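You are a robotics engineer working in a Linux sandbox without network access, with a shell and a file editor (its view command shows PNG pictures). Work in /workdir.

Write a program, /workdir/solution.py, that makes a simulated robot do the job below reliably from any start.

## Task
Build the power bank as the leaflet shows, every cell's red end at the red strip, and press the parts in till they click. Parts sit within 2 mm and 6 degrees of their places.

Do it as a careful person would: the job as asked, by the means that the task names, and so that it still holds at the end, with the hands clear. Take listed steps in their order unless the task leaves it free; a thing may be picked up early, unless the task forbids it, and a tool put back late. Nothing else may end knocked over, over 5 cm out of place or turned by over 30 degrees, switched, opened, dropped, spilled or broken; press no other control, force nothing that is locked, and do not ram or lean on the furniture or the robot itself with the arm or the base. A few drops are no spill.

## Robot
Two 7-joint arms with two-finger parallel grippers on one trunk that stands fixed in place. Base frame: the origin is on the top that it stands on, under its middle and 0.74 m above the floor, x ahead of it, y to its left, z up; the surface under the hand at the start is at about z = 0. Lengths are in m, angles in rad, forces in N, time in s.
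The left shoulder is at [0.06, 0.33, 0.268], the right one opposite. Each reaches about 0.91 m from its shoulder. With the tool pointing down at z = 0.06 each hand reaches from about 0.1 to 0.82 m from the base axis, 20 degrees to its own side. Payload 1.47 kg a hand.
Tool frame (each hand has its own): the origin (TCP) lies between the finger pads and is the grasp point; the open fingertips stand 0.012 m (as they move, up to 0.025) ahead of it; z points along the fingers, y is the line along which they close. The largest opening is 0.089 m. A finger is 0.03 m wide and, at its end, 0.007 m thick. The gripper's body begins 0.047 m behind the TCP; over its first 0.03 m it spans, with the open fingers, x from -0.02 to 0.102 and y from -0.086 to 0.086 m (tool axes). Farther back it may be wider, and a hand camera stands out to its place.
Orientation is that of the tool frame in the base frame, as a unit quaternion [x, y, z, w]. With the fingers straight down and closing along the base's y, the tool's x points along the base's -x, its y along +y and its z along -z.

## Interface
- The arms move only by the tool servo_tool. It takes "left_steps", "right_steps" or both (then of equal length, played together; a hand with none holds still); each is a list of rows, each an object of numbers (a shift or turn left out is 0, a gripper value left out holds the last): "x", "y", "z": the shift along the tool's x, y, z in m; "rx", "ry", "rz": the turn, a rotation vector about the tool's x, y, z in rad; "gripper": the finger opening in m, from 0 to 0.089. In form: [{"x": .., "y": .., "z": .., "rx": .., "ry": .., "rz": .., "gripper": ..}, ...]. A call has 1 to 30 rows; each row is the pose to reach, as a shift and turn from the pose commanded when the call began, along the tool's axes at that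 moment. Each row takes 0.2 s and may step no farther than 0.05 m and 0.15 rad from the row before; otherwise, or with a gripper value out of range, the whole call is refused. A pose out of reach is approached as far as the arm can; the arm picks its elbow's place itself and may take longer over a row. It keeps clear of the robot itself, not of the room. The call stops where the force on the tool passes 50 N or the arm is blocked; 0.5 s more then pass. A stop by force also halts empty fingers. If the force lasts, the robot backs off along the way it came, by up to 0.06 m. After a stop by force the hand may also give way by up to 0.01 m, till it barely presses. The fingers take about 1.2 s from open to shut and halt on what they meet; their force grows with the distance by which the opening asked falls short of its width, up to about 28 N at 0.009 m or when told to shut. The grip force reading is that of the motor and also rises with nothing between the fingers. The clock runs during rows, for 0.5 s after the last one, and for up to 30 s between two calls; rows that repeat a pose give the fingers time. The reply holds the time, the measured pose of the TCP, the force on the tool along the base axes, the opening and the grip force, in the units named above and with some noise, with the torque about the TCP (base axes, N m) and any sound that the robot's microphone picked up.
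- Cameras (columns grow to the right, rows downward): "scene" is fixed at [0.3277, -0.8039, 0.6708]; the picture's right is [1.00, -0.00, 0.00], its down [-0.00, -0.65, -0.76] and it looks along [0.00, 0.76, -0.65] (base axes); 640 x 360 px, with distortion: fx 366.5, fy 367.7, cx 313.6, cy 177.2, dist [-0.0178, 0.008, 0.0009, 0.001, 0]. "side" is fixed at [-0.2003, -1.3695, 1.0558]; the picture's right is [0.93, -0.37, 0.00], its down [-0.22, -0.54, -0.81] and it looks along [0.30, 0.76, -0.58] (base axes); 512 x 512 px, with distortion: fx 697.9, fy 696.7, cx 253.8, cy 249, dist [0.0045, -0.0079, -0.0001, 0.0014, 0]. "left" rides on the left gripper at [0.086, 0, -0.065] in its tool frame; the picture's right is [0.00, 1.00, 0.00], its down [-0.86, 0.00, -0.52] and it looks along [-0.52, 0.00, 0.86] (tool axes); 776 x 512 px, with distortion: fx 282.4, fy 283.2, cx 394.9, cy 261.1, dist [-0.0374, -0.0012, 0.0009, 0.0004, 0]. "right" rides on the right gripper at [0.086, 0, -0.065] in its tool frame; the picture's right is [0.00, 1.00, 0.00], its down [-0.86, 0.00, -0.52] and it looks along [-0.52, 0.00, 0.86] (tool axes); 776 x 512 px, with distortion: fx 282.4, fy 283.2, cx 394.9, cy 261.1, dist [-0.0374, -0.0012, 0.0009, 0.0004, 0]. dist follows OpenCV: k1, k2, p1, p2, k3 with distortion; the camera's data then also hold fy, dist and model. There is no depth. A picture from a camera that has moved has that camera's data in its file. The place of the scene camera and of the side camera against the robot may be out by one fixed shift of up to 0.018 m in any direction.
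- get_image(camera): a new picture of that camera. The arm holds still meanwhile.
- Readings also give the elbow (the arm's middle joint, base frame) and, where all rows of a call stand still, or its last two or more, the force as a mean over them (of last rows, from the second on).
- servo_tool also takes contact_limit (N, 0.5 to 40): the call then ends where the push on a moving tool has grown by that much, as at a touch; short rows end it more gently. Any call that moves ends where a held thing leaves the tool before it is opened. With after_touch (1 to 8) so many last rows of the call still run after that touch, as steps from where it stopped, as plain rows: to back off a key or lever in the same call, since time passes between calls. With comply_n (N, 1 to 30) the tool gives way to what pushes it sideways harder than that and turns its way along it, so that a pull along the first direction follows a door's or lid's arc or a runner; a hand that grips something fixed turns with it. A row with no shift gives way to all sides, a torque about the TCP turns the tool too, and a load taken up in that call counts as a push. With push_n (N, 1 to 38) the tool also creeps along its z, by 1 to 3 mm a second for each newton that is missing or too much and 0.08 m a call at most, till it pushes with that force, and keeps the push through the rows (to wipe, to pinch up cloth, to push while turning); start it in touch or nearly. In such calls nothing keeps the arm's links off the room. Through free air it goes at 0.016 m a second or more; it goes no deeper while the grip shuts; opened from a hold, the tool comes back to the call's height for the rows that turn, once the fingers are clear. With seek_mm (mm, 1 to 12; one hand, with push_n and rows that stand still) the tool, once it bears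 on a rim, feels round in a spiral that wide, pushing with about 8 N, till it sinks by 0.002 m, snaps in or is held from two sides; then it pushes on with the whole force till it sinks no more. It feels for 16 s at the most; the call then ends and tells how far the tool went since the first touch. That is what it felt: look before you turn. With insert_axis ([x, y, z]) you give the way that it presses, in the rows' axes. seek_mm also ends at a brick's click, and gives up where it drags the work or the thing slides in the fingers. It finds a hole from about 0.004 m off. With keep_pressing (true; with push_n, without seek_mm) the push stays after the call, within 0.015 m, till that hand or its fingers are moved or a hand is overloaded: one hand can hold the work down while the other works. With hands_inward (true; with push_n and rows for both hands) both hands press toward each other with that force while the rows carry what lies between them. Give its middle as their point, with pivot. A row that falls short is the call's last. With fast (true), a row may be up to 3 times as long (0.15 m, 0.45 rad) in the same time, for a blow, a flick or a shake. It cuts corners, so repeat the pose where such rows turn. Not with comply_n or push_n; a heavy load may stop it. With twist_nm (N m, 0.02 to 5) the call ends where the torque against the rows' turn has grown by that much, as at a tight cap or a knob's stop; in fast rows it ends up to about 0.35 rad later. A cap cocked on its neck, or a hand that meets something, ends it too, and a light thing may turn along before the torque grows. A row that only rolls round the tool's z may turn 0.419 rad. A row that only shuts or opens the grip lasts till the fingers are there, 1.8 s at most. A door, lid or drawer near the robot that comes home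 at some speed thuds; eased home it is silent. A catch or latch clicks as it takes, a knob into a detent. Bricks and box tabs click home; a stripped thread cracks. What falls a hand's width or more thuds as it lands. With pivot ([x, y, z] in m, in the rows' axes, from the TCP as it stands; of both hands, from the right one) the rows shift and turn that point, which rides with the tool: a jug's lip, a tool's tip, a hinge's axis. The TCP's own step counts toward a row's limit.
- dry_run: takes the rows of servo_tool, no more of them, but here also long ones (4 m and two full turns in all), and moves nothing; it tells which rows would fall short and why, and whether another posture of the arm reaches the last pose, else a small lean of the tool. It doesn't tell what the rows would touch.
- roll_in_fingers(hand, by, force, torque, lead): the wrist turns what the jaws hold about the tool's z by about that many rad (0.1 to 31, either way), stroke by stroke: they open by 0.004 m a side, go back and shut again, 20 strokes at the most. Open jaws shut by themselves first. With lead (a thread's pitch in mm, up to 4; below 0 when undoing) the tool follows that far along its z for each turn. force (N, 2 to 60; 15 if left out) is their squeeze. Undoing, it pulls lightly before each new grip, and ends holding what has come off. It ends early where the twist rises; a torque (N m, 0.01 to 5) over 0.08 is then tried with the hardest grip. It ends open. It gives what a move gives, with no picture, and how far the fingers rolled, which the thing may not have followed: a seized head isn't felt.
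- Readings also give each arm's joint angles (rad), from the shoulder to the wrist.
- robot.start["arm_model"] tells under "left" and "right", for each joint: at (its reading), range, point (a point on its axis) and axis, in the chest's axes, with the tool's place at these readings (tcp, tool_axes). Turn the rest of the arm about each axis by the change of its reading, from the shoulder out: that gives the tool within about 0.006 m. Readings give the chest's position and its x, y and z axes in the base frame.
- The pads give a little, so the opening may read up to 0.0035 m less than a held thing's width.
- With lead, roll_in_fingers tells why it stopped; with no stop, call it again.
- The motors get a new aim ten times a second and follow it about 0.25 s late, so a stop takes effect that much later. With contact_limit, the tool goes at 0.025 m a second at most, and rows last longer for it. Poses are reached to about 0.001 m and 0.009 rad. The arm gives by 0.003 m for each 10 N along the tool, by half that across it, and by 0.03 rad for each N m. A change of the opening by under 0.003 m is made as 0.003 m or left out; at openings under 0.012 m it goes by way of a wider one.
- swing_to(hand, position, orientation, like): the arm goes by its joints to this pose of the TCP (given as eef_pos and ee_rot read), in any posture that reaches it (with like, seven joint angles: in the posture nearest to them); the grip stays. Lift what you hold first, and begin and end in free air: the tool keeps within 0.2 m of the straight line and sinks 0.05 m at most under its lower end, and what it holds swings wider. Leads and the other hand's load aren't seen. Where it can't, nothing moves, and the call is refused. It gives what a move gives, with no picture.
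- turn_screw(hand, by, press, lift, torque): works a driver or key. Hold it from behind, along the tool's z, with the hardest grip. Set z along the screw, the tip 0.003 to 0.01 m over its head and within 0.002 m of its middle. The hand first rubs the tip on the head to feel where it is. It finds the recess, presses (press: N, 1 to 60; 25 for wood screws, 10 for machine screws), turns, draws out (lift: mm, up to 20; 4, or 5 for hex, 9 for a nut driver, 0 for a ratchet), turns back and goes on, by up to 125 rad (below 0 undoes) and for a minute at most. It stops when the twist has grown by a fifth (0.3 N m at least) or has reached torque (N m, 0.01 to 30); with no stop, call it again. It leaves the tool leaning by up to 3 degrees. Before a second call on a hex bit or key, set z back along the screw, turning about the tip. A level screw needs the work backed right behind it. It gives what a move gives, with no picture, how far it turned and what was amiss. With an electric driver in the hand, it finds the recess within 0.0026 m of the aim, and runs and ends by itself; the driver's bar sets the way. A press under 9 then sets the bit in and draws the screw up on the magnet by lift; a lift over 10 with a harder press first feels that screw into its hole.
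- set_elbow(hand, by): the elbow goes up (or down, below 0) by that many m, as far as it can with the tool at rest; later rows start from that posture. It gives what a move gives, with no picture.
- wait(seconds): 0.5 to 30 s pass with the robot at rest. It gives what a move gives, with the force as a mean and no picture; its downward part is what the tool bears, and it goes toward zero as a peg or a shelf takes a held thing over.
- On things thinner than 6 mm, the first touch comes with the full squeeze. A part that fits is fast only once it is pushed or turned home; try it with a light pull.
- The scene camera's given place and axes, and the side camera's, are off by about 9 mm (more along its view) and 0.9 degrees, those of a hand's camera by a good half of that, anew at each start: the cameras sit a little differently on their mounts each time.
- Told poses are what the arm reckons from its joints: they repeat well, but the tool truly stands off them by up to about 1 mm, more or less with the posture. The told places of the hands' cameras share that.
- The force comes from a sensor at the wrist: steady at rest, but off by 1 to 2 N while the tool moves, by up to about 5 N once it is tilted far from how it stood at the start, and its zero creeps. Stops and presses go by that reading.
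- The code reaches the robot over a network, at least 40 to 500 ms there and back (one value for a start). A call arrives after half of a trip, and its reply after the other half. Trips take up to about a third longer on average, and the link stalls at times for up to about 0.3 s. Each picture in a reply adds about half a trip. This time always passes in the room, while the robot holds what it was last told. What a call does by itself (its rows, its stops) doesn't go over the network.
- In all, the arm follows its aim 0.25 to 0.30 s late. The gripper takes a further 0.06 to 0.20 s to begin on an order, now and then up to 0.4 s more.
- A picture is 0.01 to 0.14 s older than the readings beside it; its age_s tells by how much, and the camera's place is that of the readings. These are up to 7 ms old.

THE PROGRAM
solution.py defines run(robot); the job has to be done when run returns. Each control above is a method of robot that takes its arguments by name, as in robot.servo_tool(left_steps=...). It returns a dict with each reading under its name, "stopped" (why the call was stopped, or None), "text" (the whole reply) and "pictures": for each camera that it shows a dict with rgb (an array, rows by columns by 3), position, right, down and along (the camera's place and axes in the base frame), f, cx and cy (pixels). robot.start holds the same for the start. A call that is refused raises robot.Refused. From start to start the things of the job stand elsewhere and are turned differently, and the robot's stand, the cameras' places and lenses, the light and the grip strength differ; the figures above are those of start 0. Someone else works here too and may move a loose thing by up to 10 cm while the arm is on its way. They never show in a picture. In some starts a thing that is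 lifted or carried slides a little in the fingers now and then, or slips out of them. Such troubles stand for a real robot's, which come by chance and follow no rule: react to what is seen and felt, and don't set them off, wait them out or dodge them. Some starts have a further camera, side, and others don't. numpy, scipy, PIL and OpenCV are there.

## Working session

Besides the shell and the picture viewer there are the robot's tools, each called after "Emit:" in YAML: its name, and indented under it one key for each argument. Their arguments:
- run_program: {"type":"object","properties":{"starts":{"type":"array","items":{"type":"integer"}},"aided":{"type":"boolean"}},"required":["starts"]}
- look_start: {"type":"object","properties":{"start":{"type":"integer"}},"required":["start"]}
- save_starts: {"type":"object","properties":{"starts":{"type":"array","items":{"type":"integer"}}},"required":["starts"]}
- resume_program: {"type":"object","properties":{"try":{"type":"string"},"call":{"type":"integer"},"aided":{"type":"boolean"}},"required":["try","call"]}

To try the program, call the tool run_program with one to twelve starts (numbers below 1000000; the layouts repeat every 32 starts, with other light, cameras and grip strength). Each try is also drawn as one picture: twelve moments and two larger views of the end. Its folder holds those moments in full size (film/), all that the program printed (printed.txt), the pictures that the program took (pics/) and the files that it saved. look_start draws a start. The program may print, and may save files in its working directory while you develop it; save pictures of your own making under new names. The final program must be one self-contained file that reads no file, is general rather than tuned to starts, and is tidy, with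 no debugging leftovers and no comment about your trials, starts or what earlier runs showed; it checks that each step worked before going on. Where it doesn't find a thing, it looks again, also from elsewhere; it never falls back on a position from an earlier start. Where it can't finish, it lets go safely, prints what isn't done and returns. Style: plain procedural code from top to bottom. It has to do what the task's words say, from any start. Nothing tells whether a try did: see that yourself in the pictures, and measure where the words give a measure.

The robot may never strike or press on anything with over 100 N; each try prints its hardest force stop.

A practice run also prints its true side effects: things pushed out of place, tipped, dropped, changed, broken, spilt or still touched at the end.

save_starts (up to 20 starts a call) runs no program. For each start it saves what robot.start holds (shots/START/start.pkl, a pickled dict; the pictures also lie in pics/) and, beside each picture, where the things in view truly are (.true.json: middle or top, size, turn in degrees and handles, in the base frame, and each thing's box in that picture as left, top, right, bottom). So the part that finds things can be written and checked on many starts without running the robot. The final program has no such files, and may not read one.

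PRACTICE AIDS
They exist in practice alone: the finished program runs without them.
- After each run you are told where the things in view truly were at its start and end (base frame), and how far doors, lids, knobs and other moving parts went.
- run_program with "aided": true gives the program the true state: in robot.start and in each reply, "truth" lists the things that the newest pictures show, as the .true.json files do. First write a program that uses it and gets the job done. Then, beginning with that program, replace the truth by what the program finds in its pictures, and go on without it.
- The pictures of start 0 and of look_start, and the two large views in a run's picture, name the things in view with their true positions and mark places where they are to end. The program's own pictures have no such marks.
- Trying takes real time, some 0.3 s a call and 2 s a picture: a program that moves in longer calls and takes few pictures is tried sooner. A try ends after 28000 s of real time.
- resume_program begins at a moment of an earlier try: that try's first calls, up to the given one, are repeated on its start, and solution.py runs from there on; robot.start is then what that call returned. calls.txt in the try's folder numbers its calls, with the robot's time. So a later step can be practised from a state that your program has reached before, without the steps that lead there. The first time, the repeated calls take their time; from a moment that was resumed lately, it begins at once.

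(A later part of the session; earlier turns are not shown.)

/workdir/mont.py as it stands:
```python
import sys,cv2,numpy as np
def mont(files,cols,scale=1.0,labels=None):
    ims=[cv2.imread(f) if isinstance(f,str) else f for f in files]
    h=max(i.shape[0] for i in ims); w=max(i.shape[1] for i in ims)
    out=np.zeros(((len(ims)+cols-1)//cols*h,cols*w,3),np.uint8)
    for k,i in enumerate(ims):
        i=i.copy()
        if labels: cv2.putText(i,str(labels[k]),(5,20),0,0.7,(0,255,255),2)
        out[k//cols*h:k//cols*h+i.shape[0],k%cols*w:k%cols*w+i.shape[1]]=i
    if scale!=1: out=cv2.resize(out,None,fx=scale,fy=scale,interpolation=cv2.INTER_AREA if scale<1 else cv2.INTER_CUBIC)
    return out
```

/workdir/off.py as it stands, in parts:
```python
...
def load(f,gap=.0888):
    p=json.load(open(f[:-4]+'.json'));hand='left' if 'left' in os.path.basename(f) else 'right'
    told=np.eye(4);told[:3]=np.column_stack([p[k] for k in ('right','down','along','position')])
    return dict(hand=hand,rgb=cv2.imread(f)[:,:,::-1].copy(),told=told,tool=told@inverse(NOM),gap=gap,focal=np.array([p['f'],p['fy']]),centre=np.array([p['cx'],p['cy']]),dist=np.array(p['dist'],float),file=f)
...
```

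View /workdir/v/m1.png

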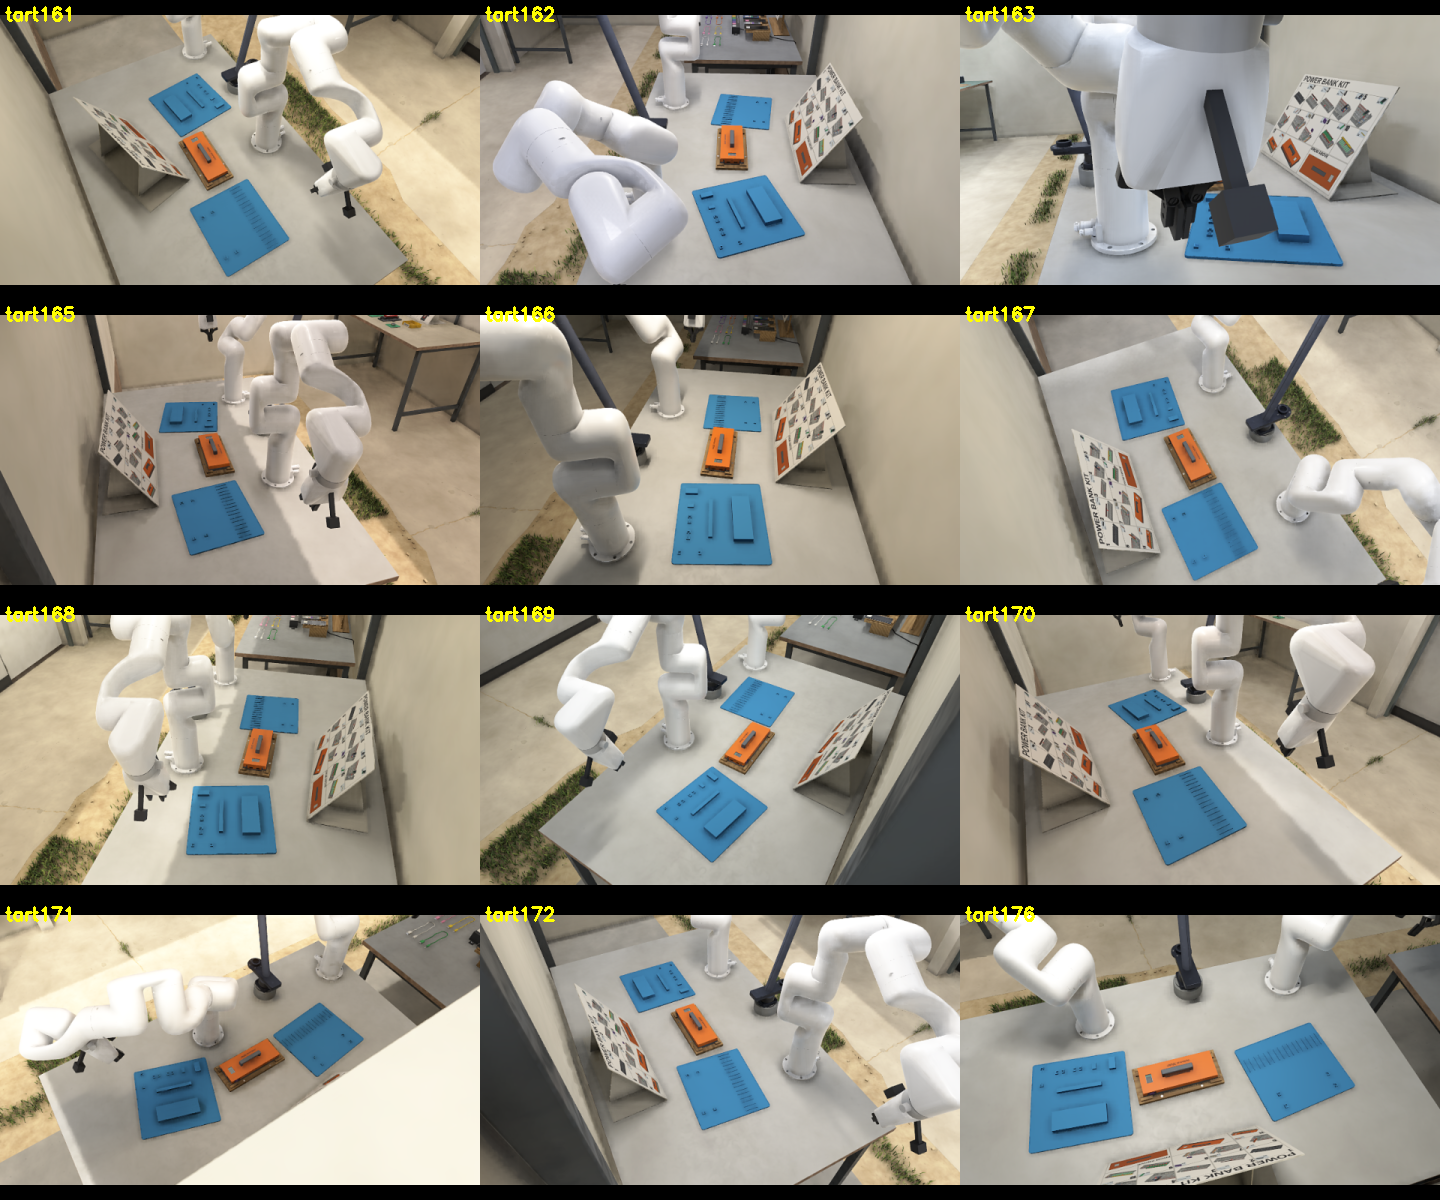

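View /workdir/v/m2.png

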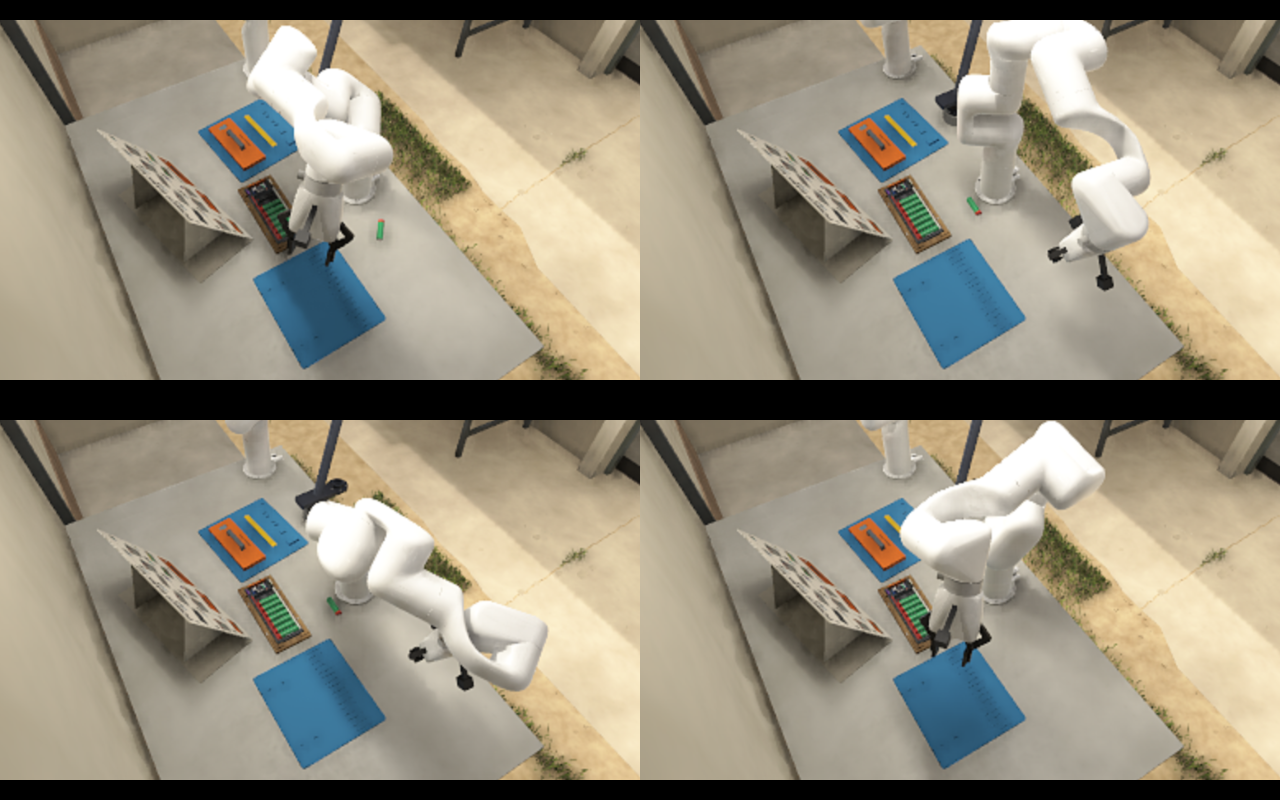

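```bash
cd /workdir && export OMP_NUM_THREADS=1 && cat runs/056_start161/pics/994_left.json | head -c 900; echo; python3 - <<'E'
import cv2,glob,json,numpy as np,re,os
from mont import mont
cases={161:(.32,.28),162:(.32,-.02),163:(.32,-.02),165:(.27,.13),166:(.32,.08),167:(.32,-.02),168:(.32,-.22),169:(.32,-.22),170:(.32,.28),171:(.27,-.27),172:(.32,-.02),176:(.32,-.12)}
def rect(f,c,z):
    j=json.load(open(f[:-3]+'json'));im=cv2.imread(f)
    xs=c[0]+np.arange(.055,-.055,-.0005);ys=c[1]+np.arange(.12,-.12,-.0005)
    P=np.stack([*np.meshgrid(xs,ys,indexing='ij'),np.full((len(xs),len(ys)),z)],-1).reshape(-1,3)
    R=np.array([j['right'],j['down'],j['along']]);Q=(P-j['position'])@R.T
    if (Q[:,2]<.02).any(): return None
    K=np.array([[j['f'],0,j['cx']],[0,j.get('fy',j['f']),j['cy']],[0,0,1]])
    uv=cv2.projectPoints(Q,np.zeros(3),np.zeros(3),K,np.array(j.get('dist',[0]*5),float))[0].reshape(len(xs),len(ys),2).astype(np.float32)
    return cv2.remap(im,uv[...,0],uv[...,1],cv2.INTER_LINEAR)
ims=[];lab=[]
for s,c in cases.items():
    fs=sorted(glob.glob('runs/056_start%d/pics/*.png'%s),key=lambda f:int(os.path.basename(f).split('_')[0]))
    fs=[f for f in fs if 'left' in f or 'right' in f][-10:]
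    best=None
    for f in fs:
        r=rect(f,c,.033)
        if r is None: continue
        g=r.astype(int);n=((g[...,1]>g[...,2]+25)&(g[...,1]>g[...,0]+5)).mean()+3*((g[...,2]>g[...,0]+60)&(g[...,1]>g[...,0]+60)&(abs(np.arange(220)-110)<25)[:,None]).mean()*((g[...,1]>g[...,2]+25).mean()>.1)
        if best is None or n>best[0]: best=(n,r,f)
    r=best[1];ims.append(np.clip((r/np.percentile(r,97))**.8*255,0,255).astype(np.uint8));lab.append('%d %s'%(s,os.path.basename(best[2])[:-4]))
cv2.imwrite('v/m1.png',mont(ims,3,1,lab))
E
awk '$2>930 && $2<1200' runs/056_start161/calls.txt | awk '{printf "%s:%s:%s ", $1,$2,substr($4,1,3)}'
```

```text
{"position": [0.3538, 0.3643, 0.1444], "right": [-0.04, -0.9992, 0.0038], "down": [-0.6804, 0.03, 0.7322], "along": [-0.7317, 0.0267, -0.6811], "f": 282.4, "cx": 394.9, "cy": 261.1, "fy": 283.2, "dist": [-0.0374, -0.0012, 0.0009, 0.0004, 0], "model": "radial", "age_s": 0.025}
565:931.2:ser 566:936.3:ser 567:941.8:swi 568:942.0:dry 569:946.0:ser 570:948.1:ser 571:949.2:ser 572:951.6:ser 573:953.1:ser 574:954.4:ser 575:955.8:ser 576:959.5:ser 577:964.6:swi 578:964.8:dry 579:970.5:ser 580:970.8:get 581:971.9:ser 582:972.1:dry 583:973.4:ser 584:973.6:get 585:974.5:dry 586:974.7:dry 587:975.7:ser 588:977.0:ser 589:980.2:ser 590:982.2:ser 591:984.2:ser 592:985.6:ser 593:993.7:ser 594:995.9:ser 595:996.2:get 596:997.4:ser 597:999.6:ser 598:1002.3:ser 599:1003.7:ser 600:1005.3:ser 601:1006.2:ser 602:1007.2:ser 603:1014.0:ser 604:1019.3:ser 605:1024.2:swi 606:1024.4:dry 607:1028.4:ser 608:1030.4:ser 609:1031.5:ser 610:1034.1:ser 611:1035.4:ser 612:1036.8:ser 613:1038.0:ser 614:1042.0:ser 615:1046.5:swi 616:1046.7:dry 617:1053.7:ser 618:1053.9:get 619:1055.0:ser 620:1055.2:dry 621:1056.7:ser 622:1056.9:get 623:1057.9:dry 624:1058.1:dry 625:1059.6:ser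 626:1060.9:ser 627:1063.9:ser 628:1064.8:ser 629:1066.5:ser 630:1067.7:ser 631:1068.0:dry 632:1070.9:ser 633:1071.2:get 634:1071.5:dry 635:1075.2:ser 636:1075.5:get 637:1079.8:ser 638:1087.4:swi 639:1087.6:dry 640:1090.8:ser 641:1091.0:get 642:1091.4:dry 643:1095.2:ser 644:1095.5:get 645:1102.6:dry 646:1109.4:ser 647:1113.4:ser 648:1113.6:get 649:1114.0:dry 650:1117.8:ser 651:1118.0:get 652:1118.4:dry 653:1122.5:ser 654:1122.8:get 655:1123.2:dry 656:1126.9:ser 657:1127.1:get 658:1135.4:dry 659:1142.2:ser 660:1143.5:ser 661:1143.8:get 662:1144.1:dry 663:1146.8:ser 664:1147.1:get 665:1147.4:dry 666:1150.2:ser 667:1150.4:get 668:1150.8:dry 669:1153.5:ser 670:1153.7:get 671:1154.1:dry 672:1156.5:ser 673:1156.7:dry 674:1159.1:ser 675:1159.3:get 676:1159.6:dry 677:1162.5:ser 678:1162.8:get 679:1163.1:dry 680:1165.9:ser 681:1166.1:get 682:1166.4:dry 683:1169.2:ser 684:1169.5:get 685:1175.8:dry 686:1182.6:ser 687:1186.6:ser 688:1191.3:swi 689:1191.5:dry 690:1195.7:ser 691:1196.0:get 692:1196.3:dry 693:1197.6:ser 694:1197.9:get 695:1199.0:dry 
```

View /workdir/v/m1.png

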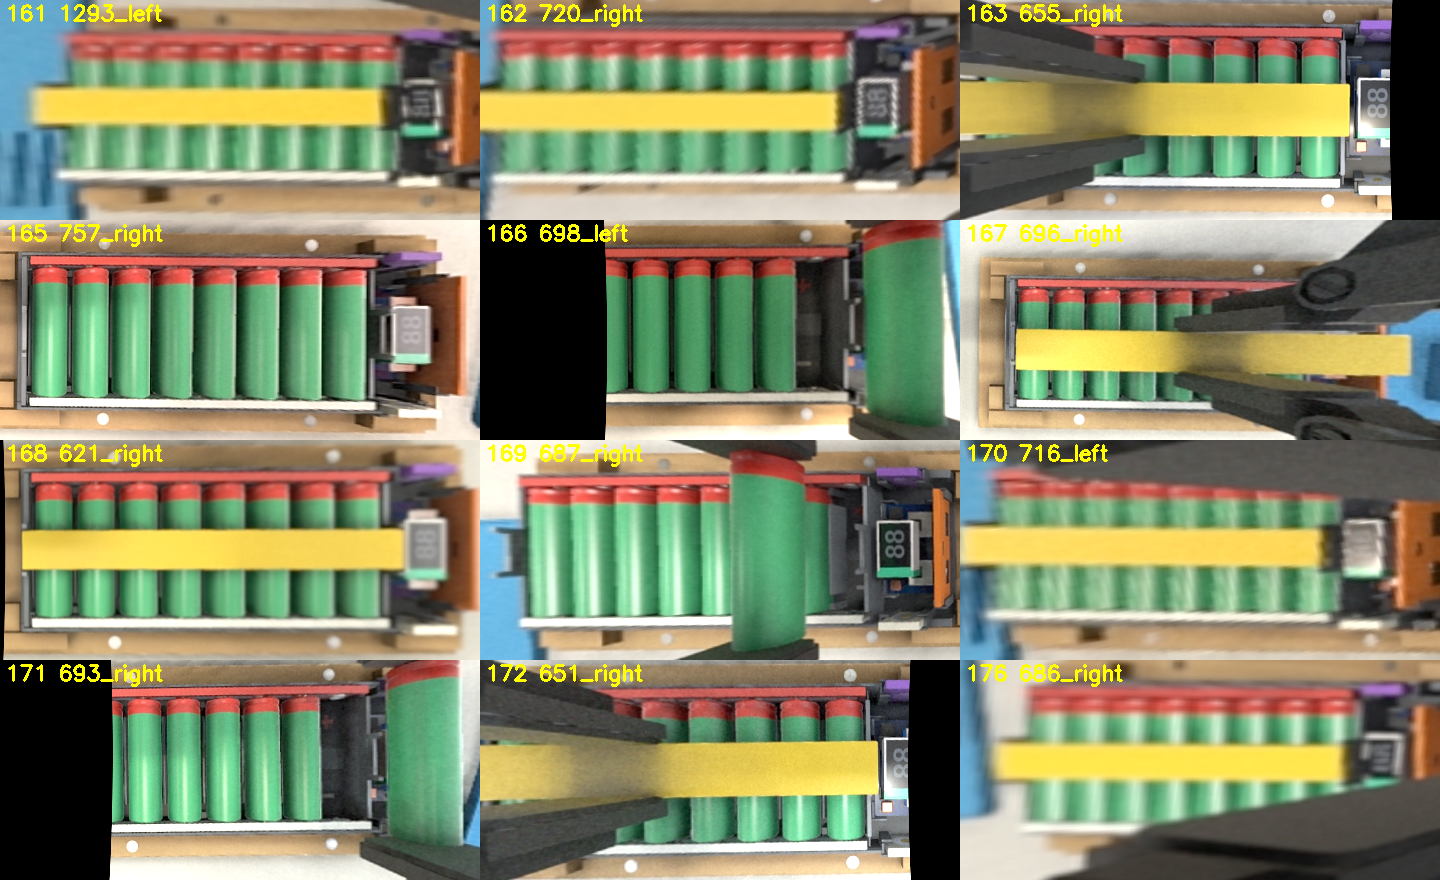

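```bash
cd /workdir && export OMP_NUM_THREADS=1 && cat > chk.py <<'E'
import cv2,glob,json,numpy as np,re,os,sys
from mont import mont
def rect(f,c,z):
    j=json.load(open(f[:-3]+'json'));im=cv2.imread(f)
    xs=c[0]+np.arange(.055,-.055,-.0005);ys=c[1]+np.arange(.12,-.12,-.0005)
    P=np.stack([*np.meshgrid(xs,ys,indexing='ij'),np.full((len(xs),len(ys)),z)],-1).reshape(-1,3)
    R=np.array([j['right'],j['down'],j['along']]);Q=(P-j['position'])@R.T
    if (Q[:,2]<.02).any(): return None
    K=np.array([[j['f'],0,j['cx']],[0,j.get('fy',j['f']),j['cy']],[0,0,1]])
    uv=cv2.projectPoints(Q,np.zeros(3),np.zeros(3),K,np.array(j.get('dist',[0]*5),float))[0].reshape(len(xs),len(ys),2).astype(np.float32)
    return cv2.remap(im,uv[...,0],uv[...,1],cv2.INTER_LINEAR)
def files(run,s):
    return sorted([f for f in glob.glob('runs/%s_start%d/pics/*.png'%(run,s)) if 'left' in f or 'right' in f],key=lambda f:int(os.path.basename(f).split('_')[0]))
def polar(run,cases,n=1):
    ims=[];lab=[]
    for s,c in cases.items():
        out=[]
        for f in files(run,s)[-9:]:
            r=rect(f,c,.033)
            if r is None: continue
            g=r.astype(int);gr=(g[...,1]>g[...,2]+15)&(g[...,1]>g[...,0]+5)
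            out.append(((gr[60:80].mean(0)>.3).mean()+(gr[145:165].mean(0)>.3).mean()-3*gr[:30].mean()-3*gr[-30:].mean(),r,f))
        for _,r,f in sorted(out,key=lambda o:-o[0])[:n]:
            ims.append(np.clip((r/np.percentile(r,97))**.8*255,0,255).astype(np.uint8));lab.append('%d %s'%(s,os.path.basename(f)[:-4]))
    return mont(ims,3,1,lab)
E
python3 - <<'E'
from chk import *
cv2.imwrite('v/m1.png',polar('056',{163:(.32,-.02),166:(.32,.08),167:(.32,-.02),169:(.32,-.22),171:(.27,-.27),172:(.32,-.02)},2))
fs=[f for f in files('056',161) if 640<int(os.path.basename(f).split('_')[0])<700][:12]
cv2.imwrite('v/m2.png',mont(fs,4,.45,[os.path.basename(f) for f in fs]))
for f in fs: print(f,json.load(open(f[:-3]+'json'))['position'])
E
```

```text
runs/056_start161/pics/649_left.png [0.3219, 0.3324, 0.1465]
runs/056_start161/pics/673_left.png [0.2323, 0.4087, 0.1792]
runs/056_start161/pics/677_left.png [0.2368, 0.3393, 0.188]
runs/056_start161/pics/688_left.png [0.2721, 0.303, 0.1843]
runs/056_start161/pics/691_left.png [0.3868, 0.3469, 0.1842]
runs/056_start161/pics/696_left.png [0.3063, 0.5445, 0.1847]
runs/056_start161/pics/699_left.png [0.1939, 0.4963, 0.1848]
```

View /workdir/v/m1.png

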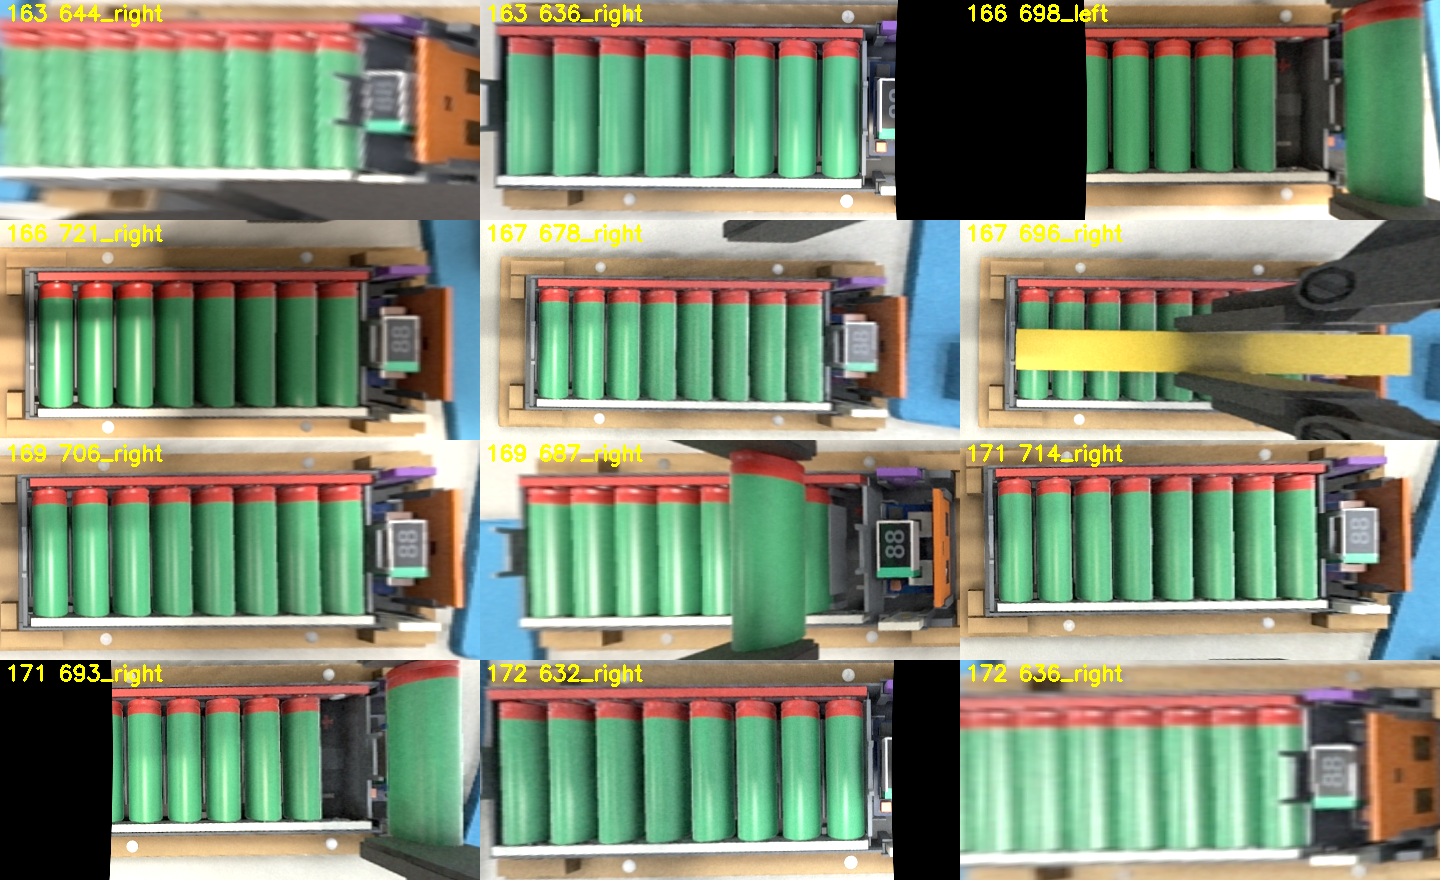

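View /workdir/v/m2.png

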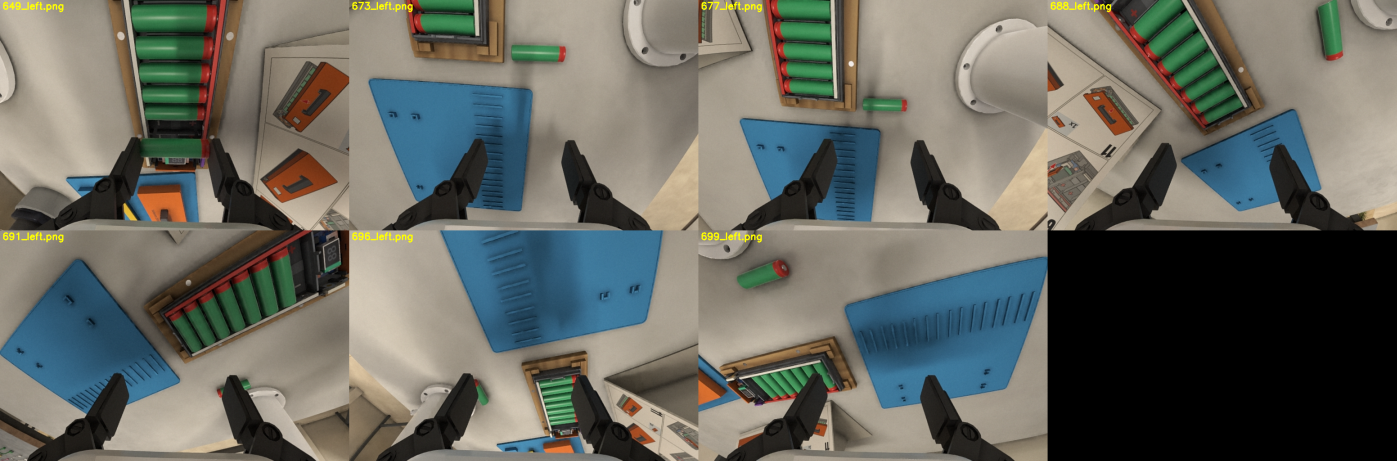

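View /workdir/runs/056_start163/film.png

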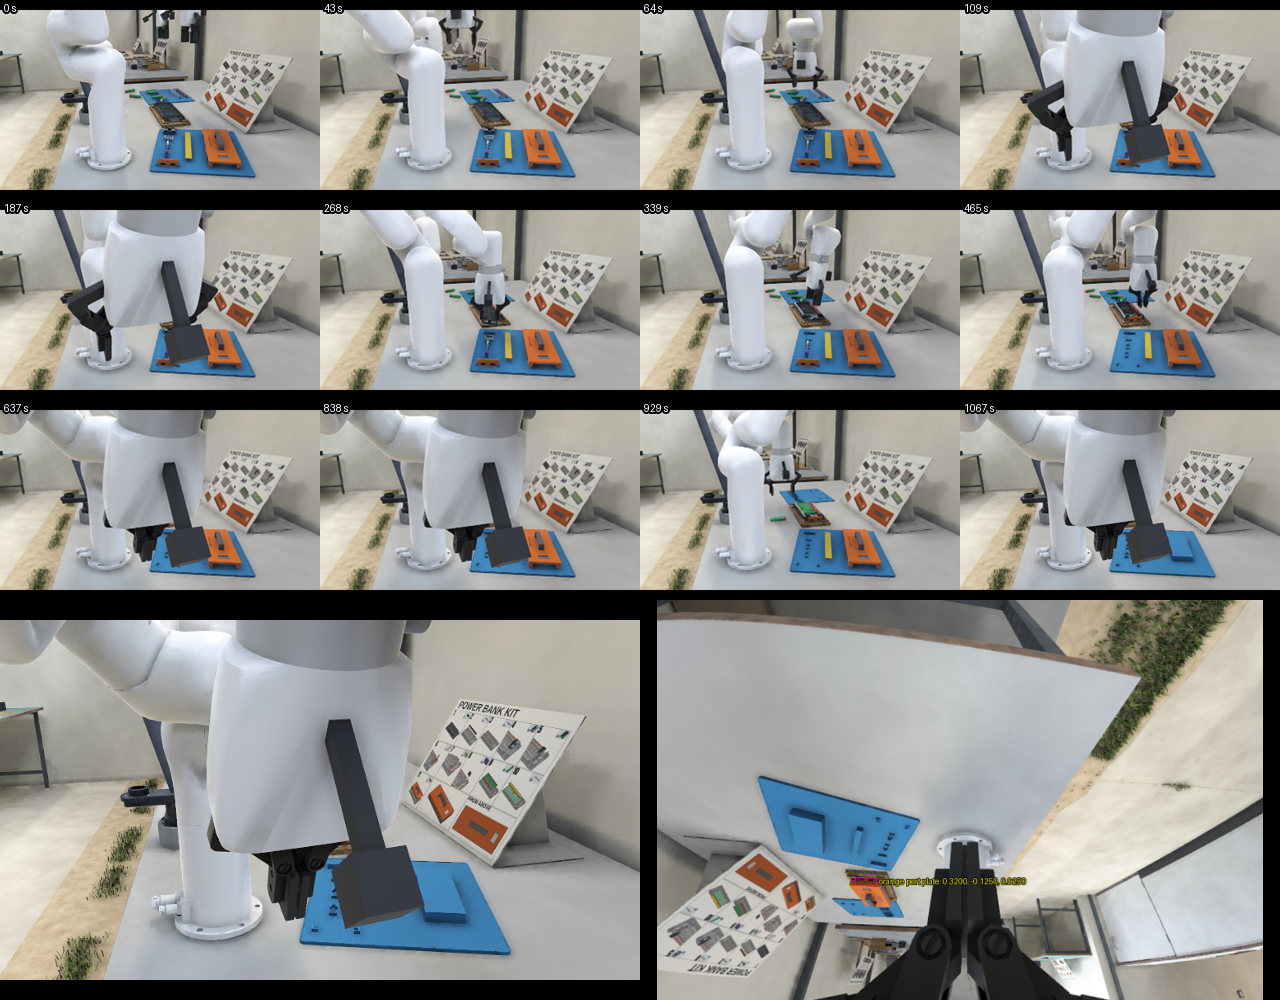

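```bash
cd /workdir && export OMP_NUM_THREADS=1 && python3 - <<'E'
from chk import *
ev=[]
for d in sorted(glob.glob('runs/056_start*')):
    s=int(d[-3:]);fs=files('056',s)
    calls=[l.split() for l in open(d+'/calls.txt')]
    gets=[i for i,c in enumerate(calls) if c[3]=='get_image']
    fs=fs[len(fs)-len(gets):]
    J=[json.load(open(f[:-3]+'json')) for f in fs]
    z=np.array([j['position'][2] for j in J]);al=np.array([j['along'] for j in J])
    k=20;out=[]
    while k<len(fs)-3:
        yaw=np.arctan2(al[k:k+4,1],al[k:k+4,0]);dy=np.abs((np.diff(yaw)+np.pi)%(2*np.pi)-np.pi)
        if (abs(z[k:k+4]-.1845)<.003).all() and (dy>.9).all():
            n=sum(c[3]=='servo_tool' for c in calls[gets[k-1]:gets[k]])
            out.append('%s s(%d moves)'%(calls[gets[k]][1],n))
            if n>=5: ev.append((s,calls[gets[k]][1],fs[k-1],fs[k],fs[k+1]))
            k+=4
        else: k+=1
    print(s,len(gets),out)
print(len(ev))
cv2.imwrite('v/m2.png',mont([f for e in ev for f in e[2:]],6,.31,['%d %s'%e[:2] for e in ev for _ in range(3)]))
E
```

```text
161 193 ['648.6 s(11 moves)', '736.7 s(10 moves)', '767.0 s(2 moves)', '1071.2 s(7 moves)', '1113.6 s(2 moves)']
162 98 ['205.7 s(10 moves)', '238.5 s(2 moves)', '723.8 s(8 moves)', '757.7 s(2 moves)']
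163 85 []
165 101 ['462.9 s(8 moves)', '938.8 s(9 moves)', '1109.8 s(2 moves)']
166 97 ['652.1 s(10 moves)', '980.4 s(9 moves)']
167 86 []
168 81 []
169 92 ['511.5 s(8 moves)']
170 95 ['737.6 s(7 moves)', '889.6 s(15 moves)', '949.9 s(9 moves)']
171 94 ['520.0 s(9 moves)', '548.4 s(2 moves)']
172 82 []
176 89 ['553.1 s(8 moves)']
15
```

View /workdir/v/m2.png

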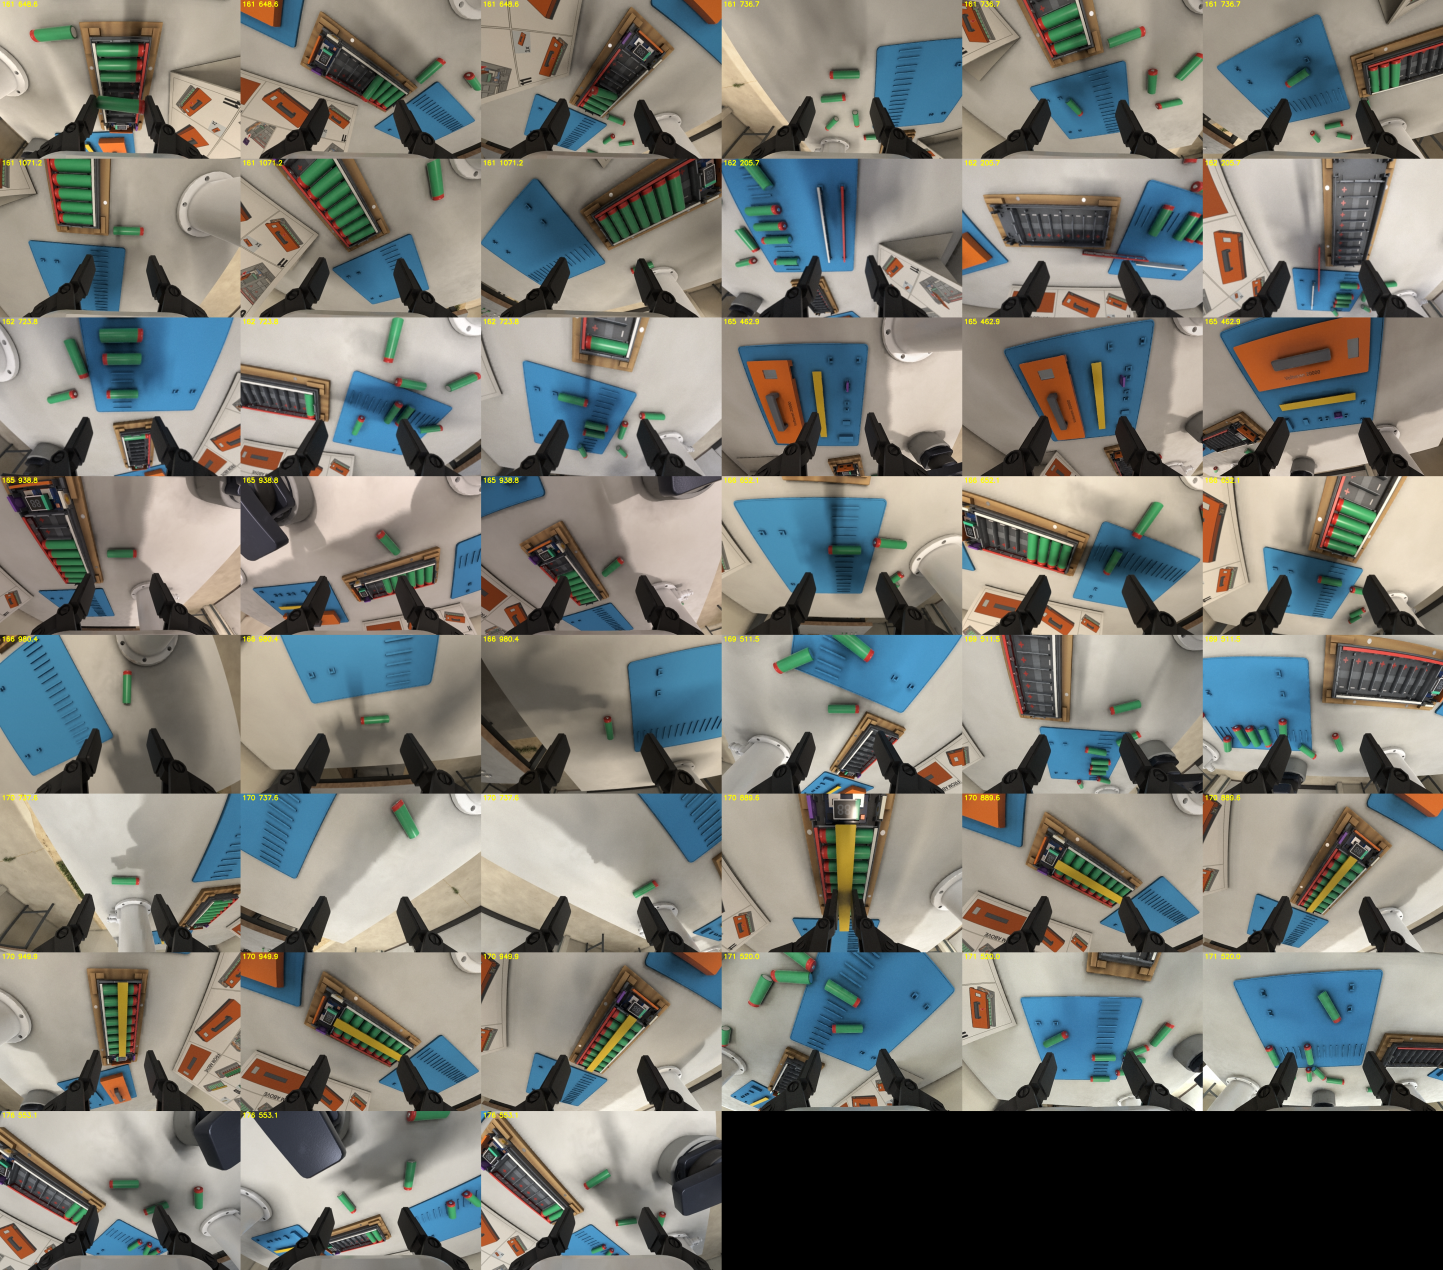

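```bash
cd /workdir && export OMP_NUM_THREADS=1 && python3 - <<'E'
from chk import *
fs=files('056',170)[-19:]
ims=[];lab=[]
for f in fs:
    r=rect(f,(.32,.28),.0365)
    if r is None: continue
    ims.append(r);lab.append(os.path.basename(f))
cv2.imwrite('v/m2.png',mont(ims,3,1,lab))
E
awk '$2>845' runs/056_start170/calls.txt | awk '{printf "%s:%s:%s ", $1,$2,substr($4,1,3)}'
```

```text
565:847.4:ser 566:847.5:get 567:848.4:ser 568:848.5:dry 569:852.3:ser 570:852.3:get 571:852.4:dry 572:853.6:ser 573:853.7:get 574:854.2:dry 575:854.3:dry 576:855.7:ser 577:856.9:ser 578:860.4:ser 579:861.2:ser 580:862.6:ser 581:864.4:ser 582:865.2:ser 583:868.8:ser 584:868.8:get 585:870.0:ser 586:871.5:ser 587:872.7:ser 588:873.7:ser 589:874.5:ser 590:874.6:dry 591:875.4:ser 592:876.8:ser 593:877.8:ser 594:879.8:ser 595:881.0:ser 596:882.2:ser 597:883.4:ser 598:884.6:ser 599:885.4:ser 600:885.5:dry 601:889.5:ser 602:889.6:get 603:889.7:dry 604:893.3:ser 605:893.4:get 606:893.5:dry 607:897.5:ser 608:897.5:get 609:897.6:dry 610:901.3:ser 611:901.3:get 612:911.6:ser 613:916.8:swi 614:916.8:dry 615:923.4:ser 616:928.5:ser 617:928.5:get 618:929.6:ser 619:929.6:dry 620:931.4:ser 621:931.5:get 622:931.6:dry 623:931.7:dry 624:933.1:ser 625:934.3:ser 626:937.5:ser 627:938.4:ser 628:939.8:ser 629:941.4:ser 630:943.0:ser 631:943.8:ser 632:943.9:dry 633:949.9:ser 634:949.9:get 635:950.0:dry 636:953.7:ser 637:953.7:get 638:958.6:ser 639:963.8:swi 640:963.9:dry 641:967.1:ser 642:967.1:get 643:967.2:dry 644:970.8:ser 645:970.9:get 646:977.2:dry 647:979.6:ser 648:981.6:ser 649:982.6:ser 650:984.8:ser 651:986.1:ser 652:987.3:ser 653:987.4:dry 654:995.2:ser 655:995.2:get 656:996.2:ser 657:996.2:dry 658:999.6:ser 659:999.7:get 660:999.8:dry 661:1001.1:ser 662:1001.2:get 663:1001.8:dry 664:1001.9:dry 665:1003.3:ser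 666:1004.7:ser 667:1007.7:ser 668:1009.3:ser 669:1011.1:ser 670:1012.2:ser 671:1015.4:ser 672:1015.4:get 673:1016.6:ser 674:1019.1:ser 675:1020.4:ser 676:1022.0:ser 677:1023.4:ser 678:1024.2:ser 679:1024.3:dry 680:1025.1:ser 681:1026.3:ser 682:1027.3:ser 683:1029.5:ser 684:1030.7:ser 685:1031.7:ser 686:1031.9:dry 687:1038.5:ser 688:1039.3:ser 
```

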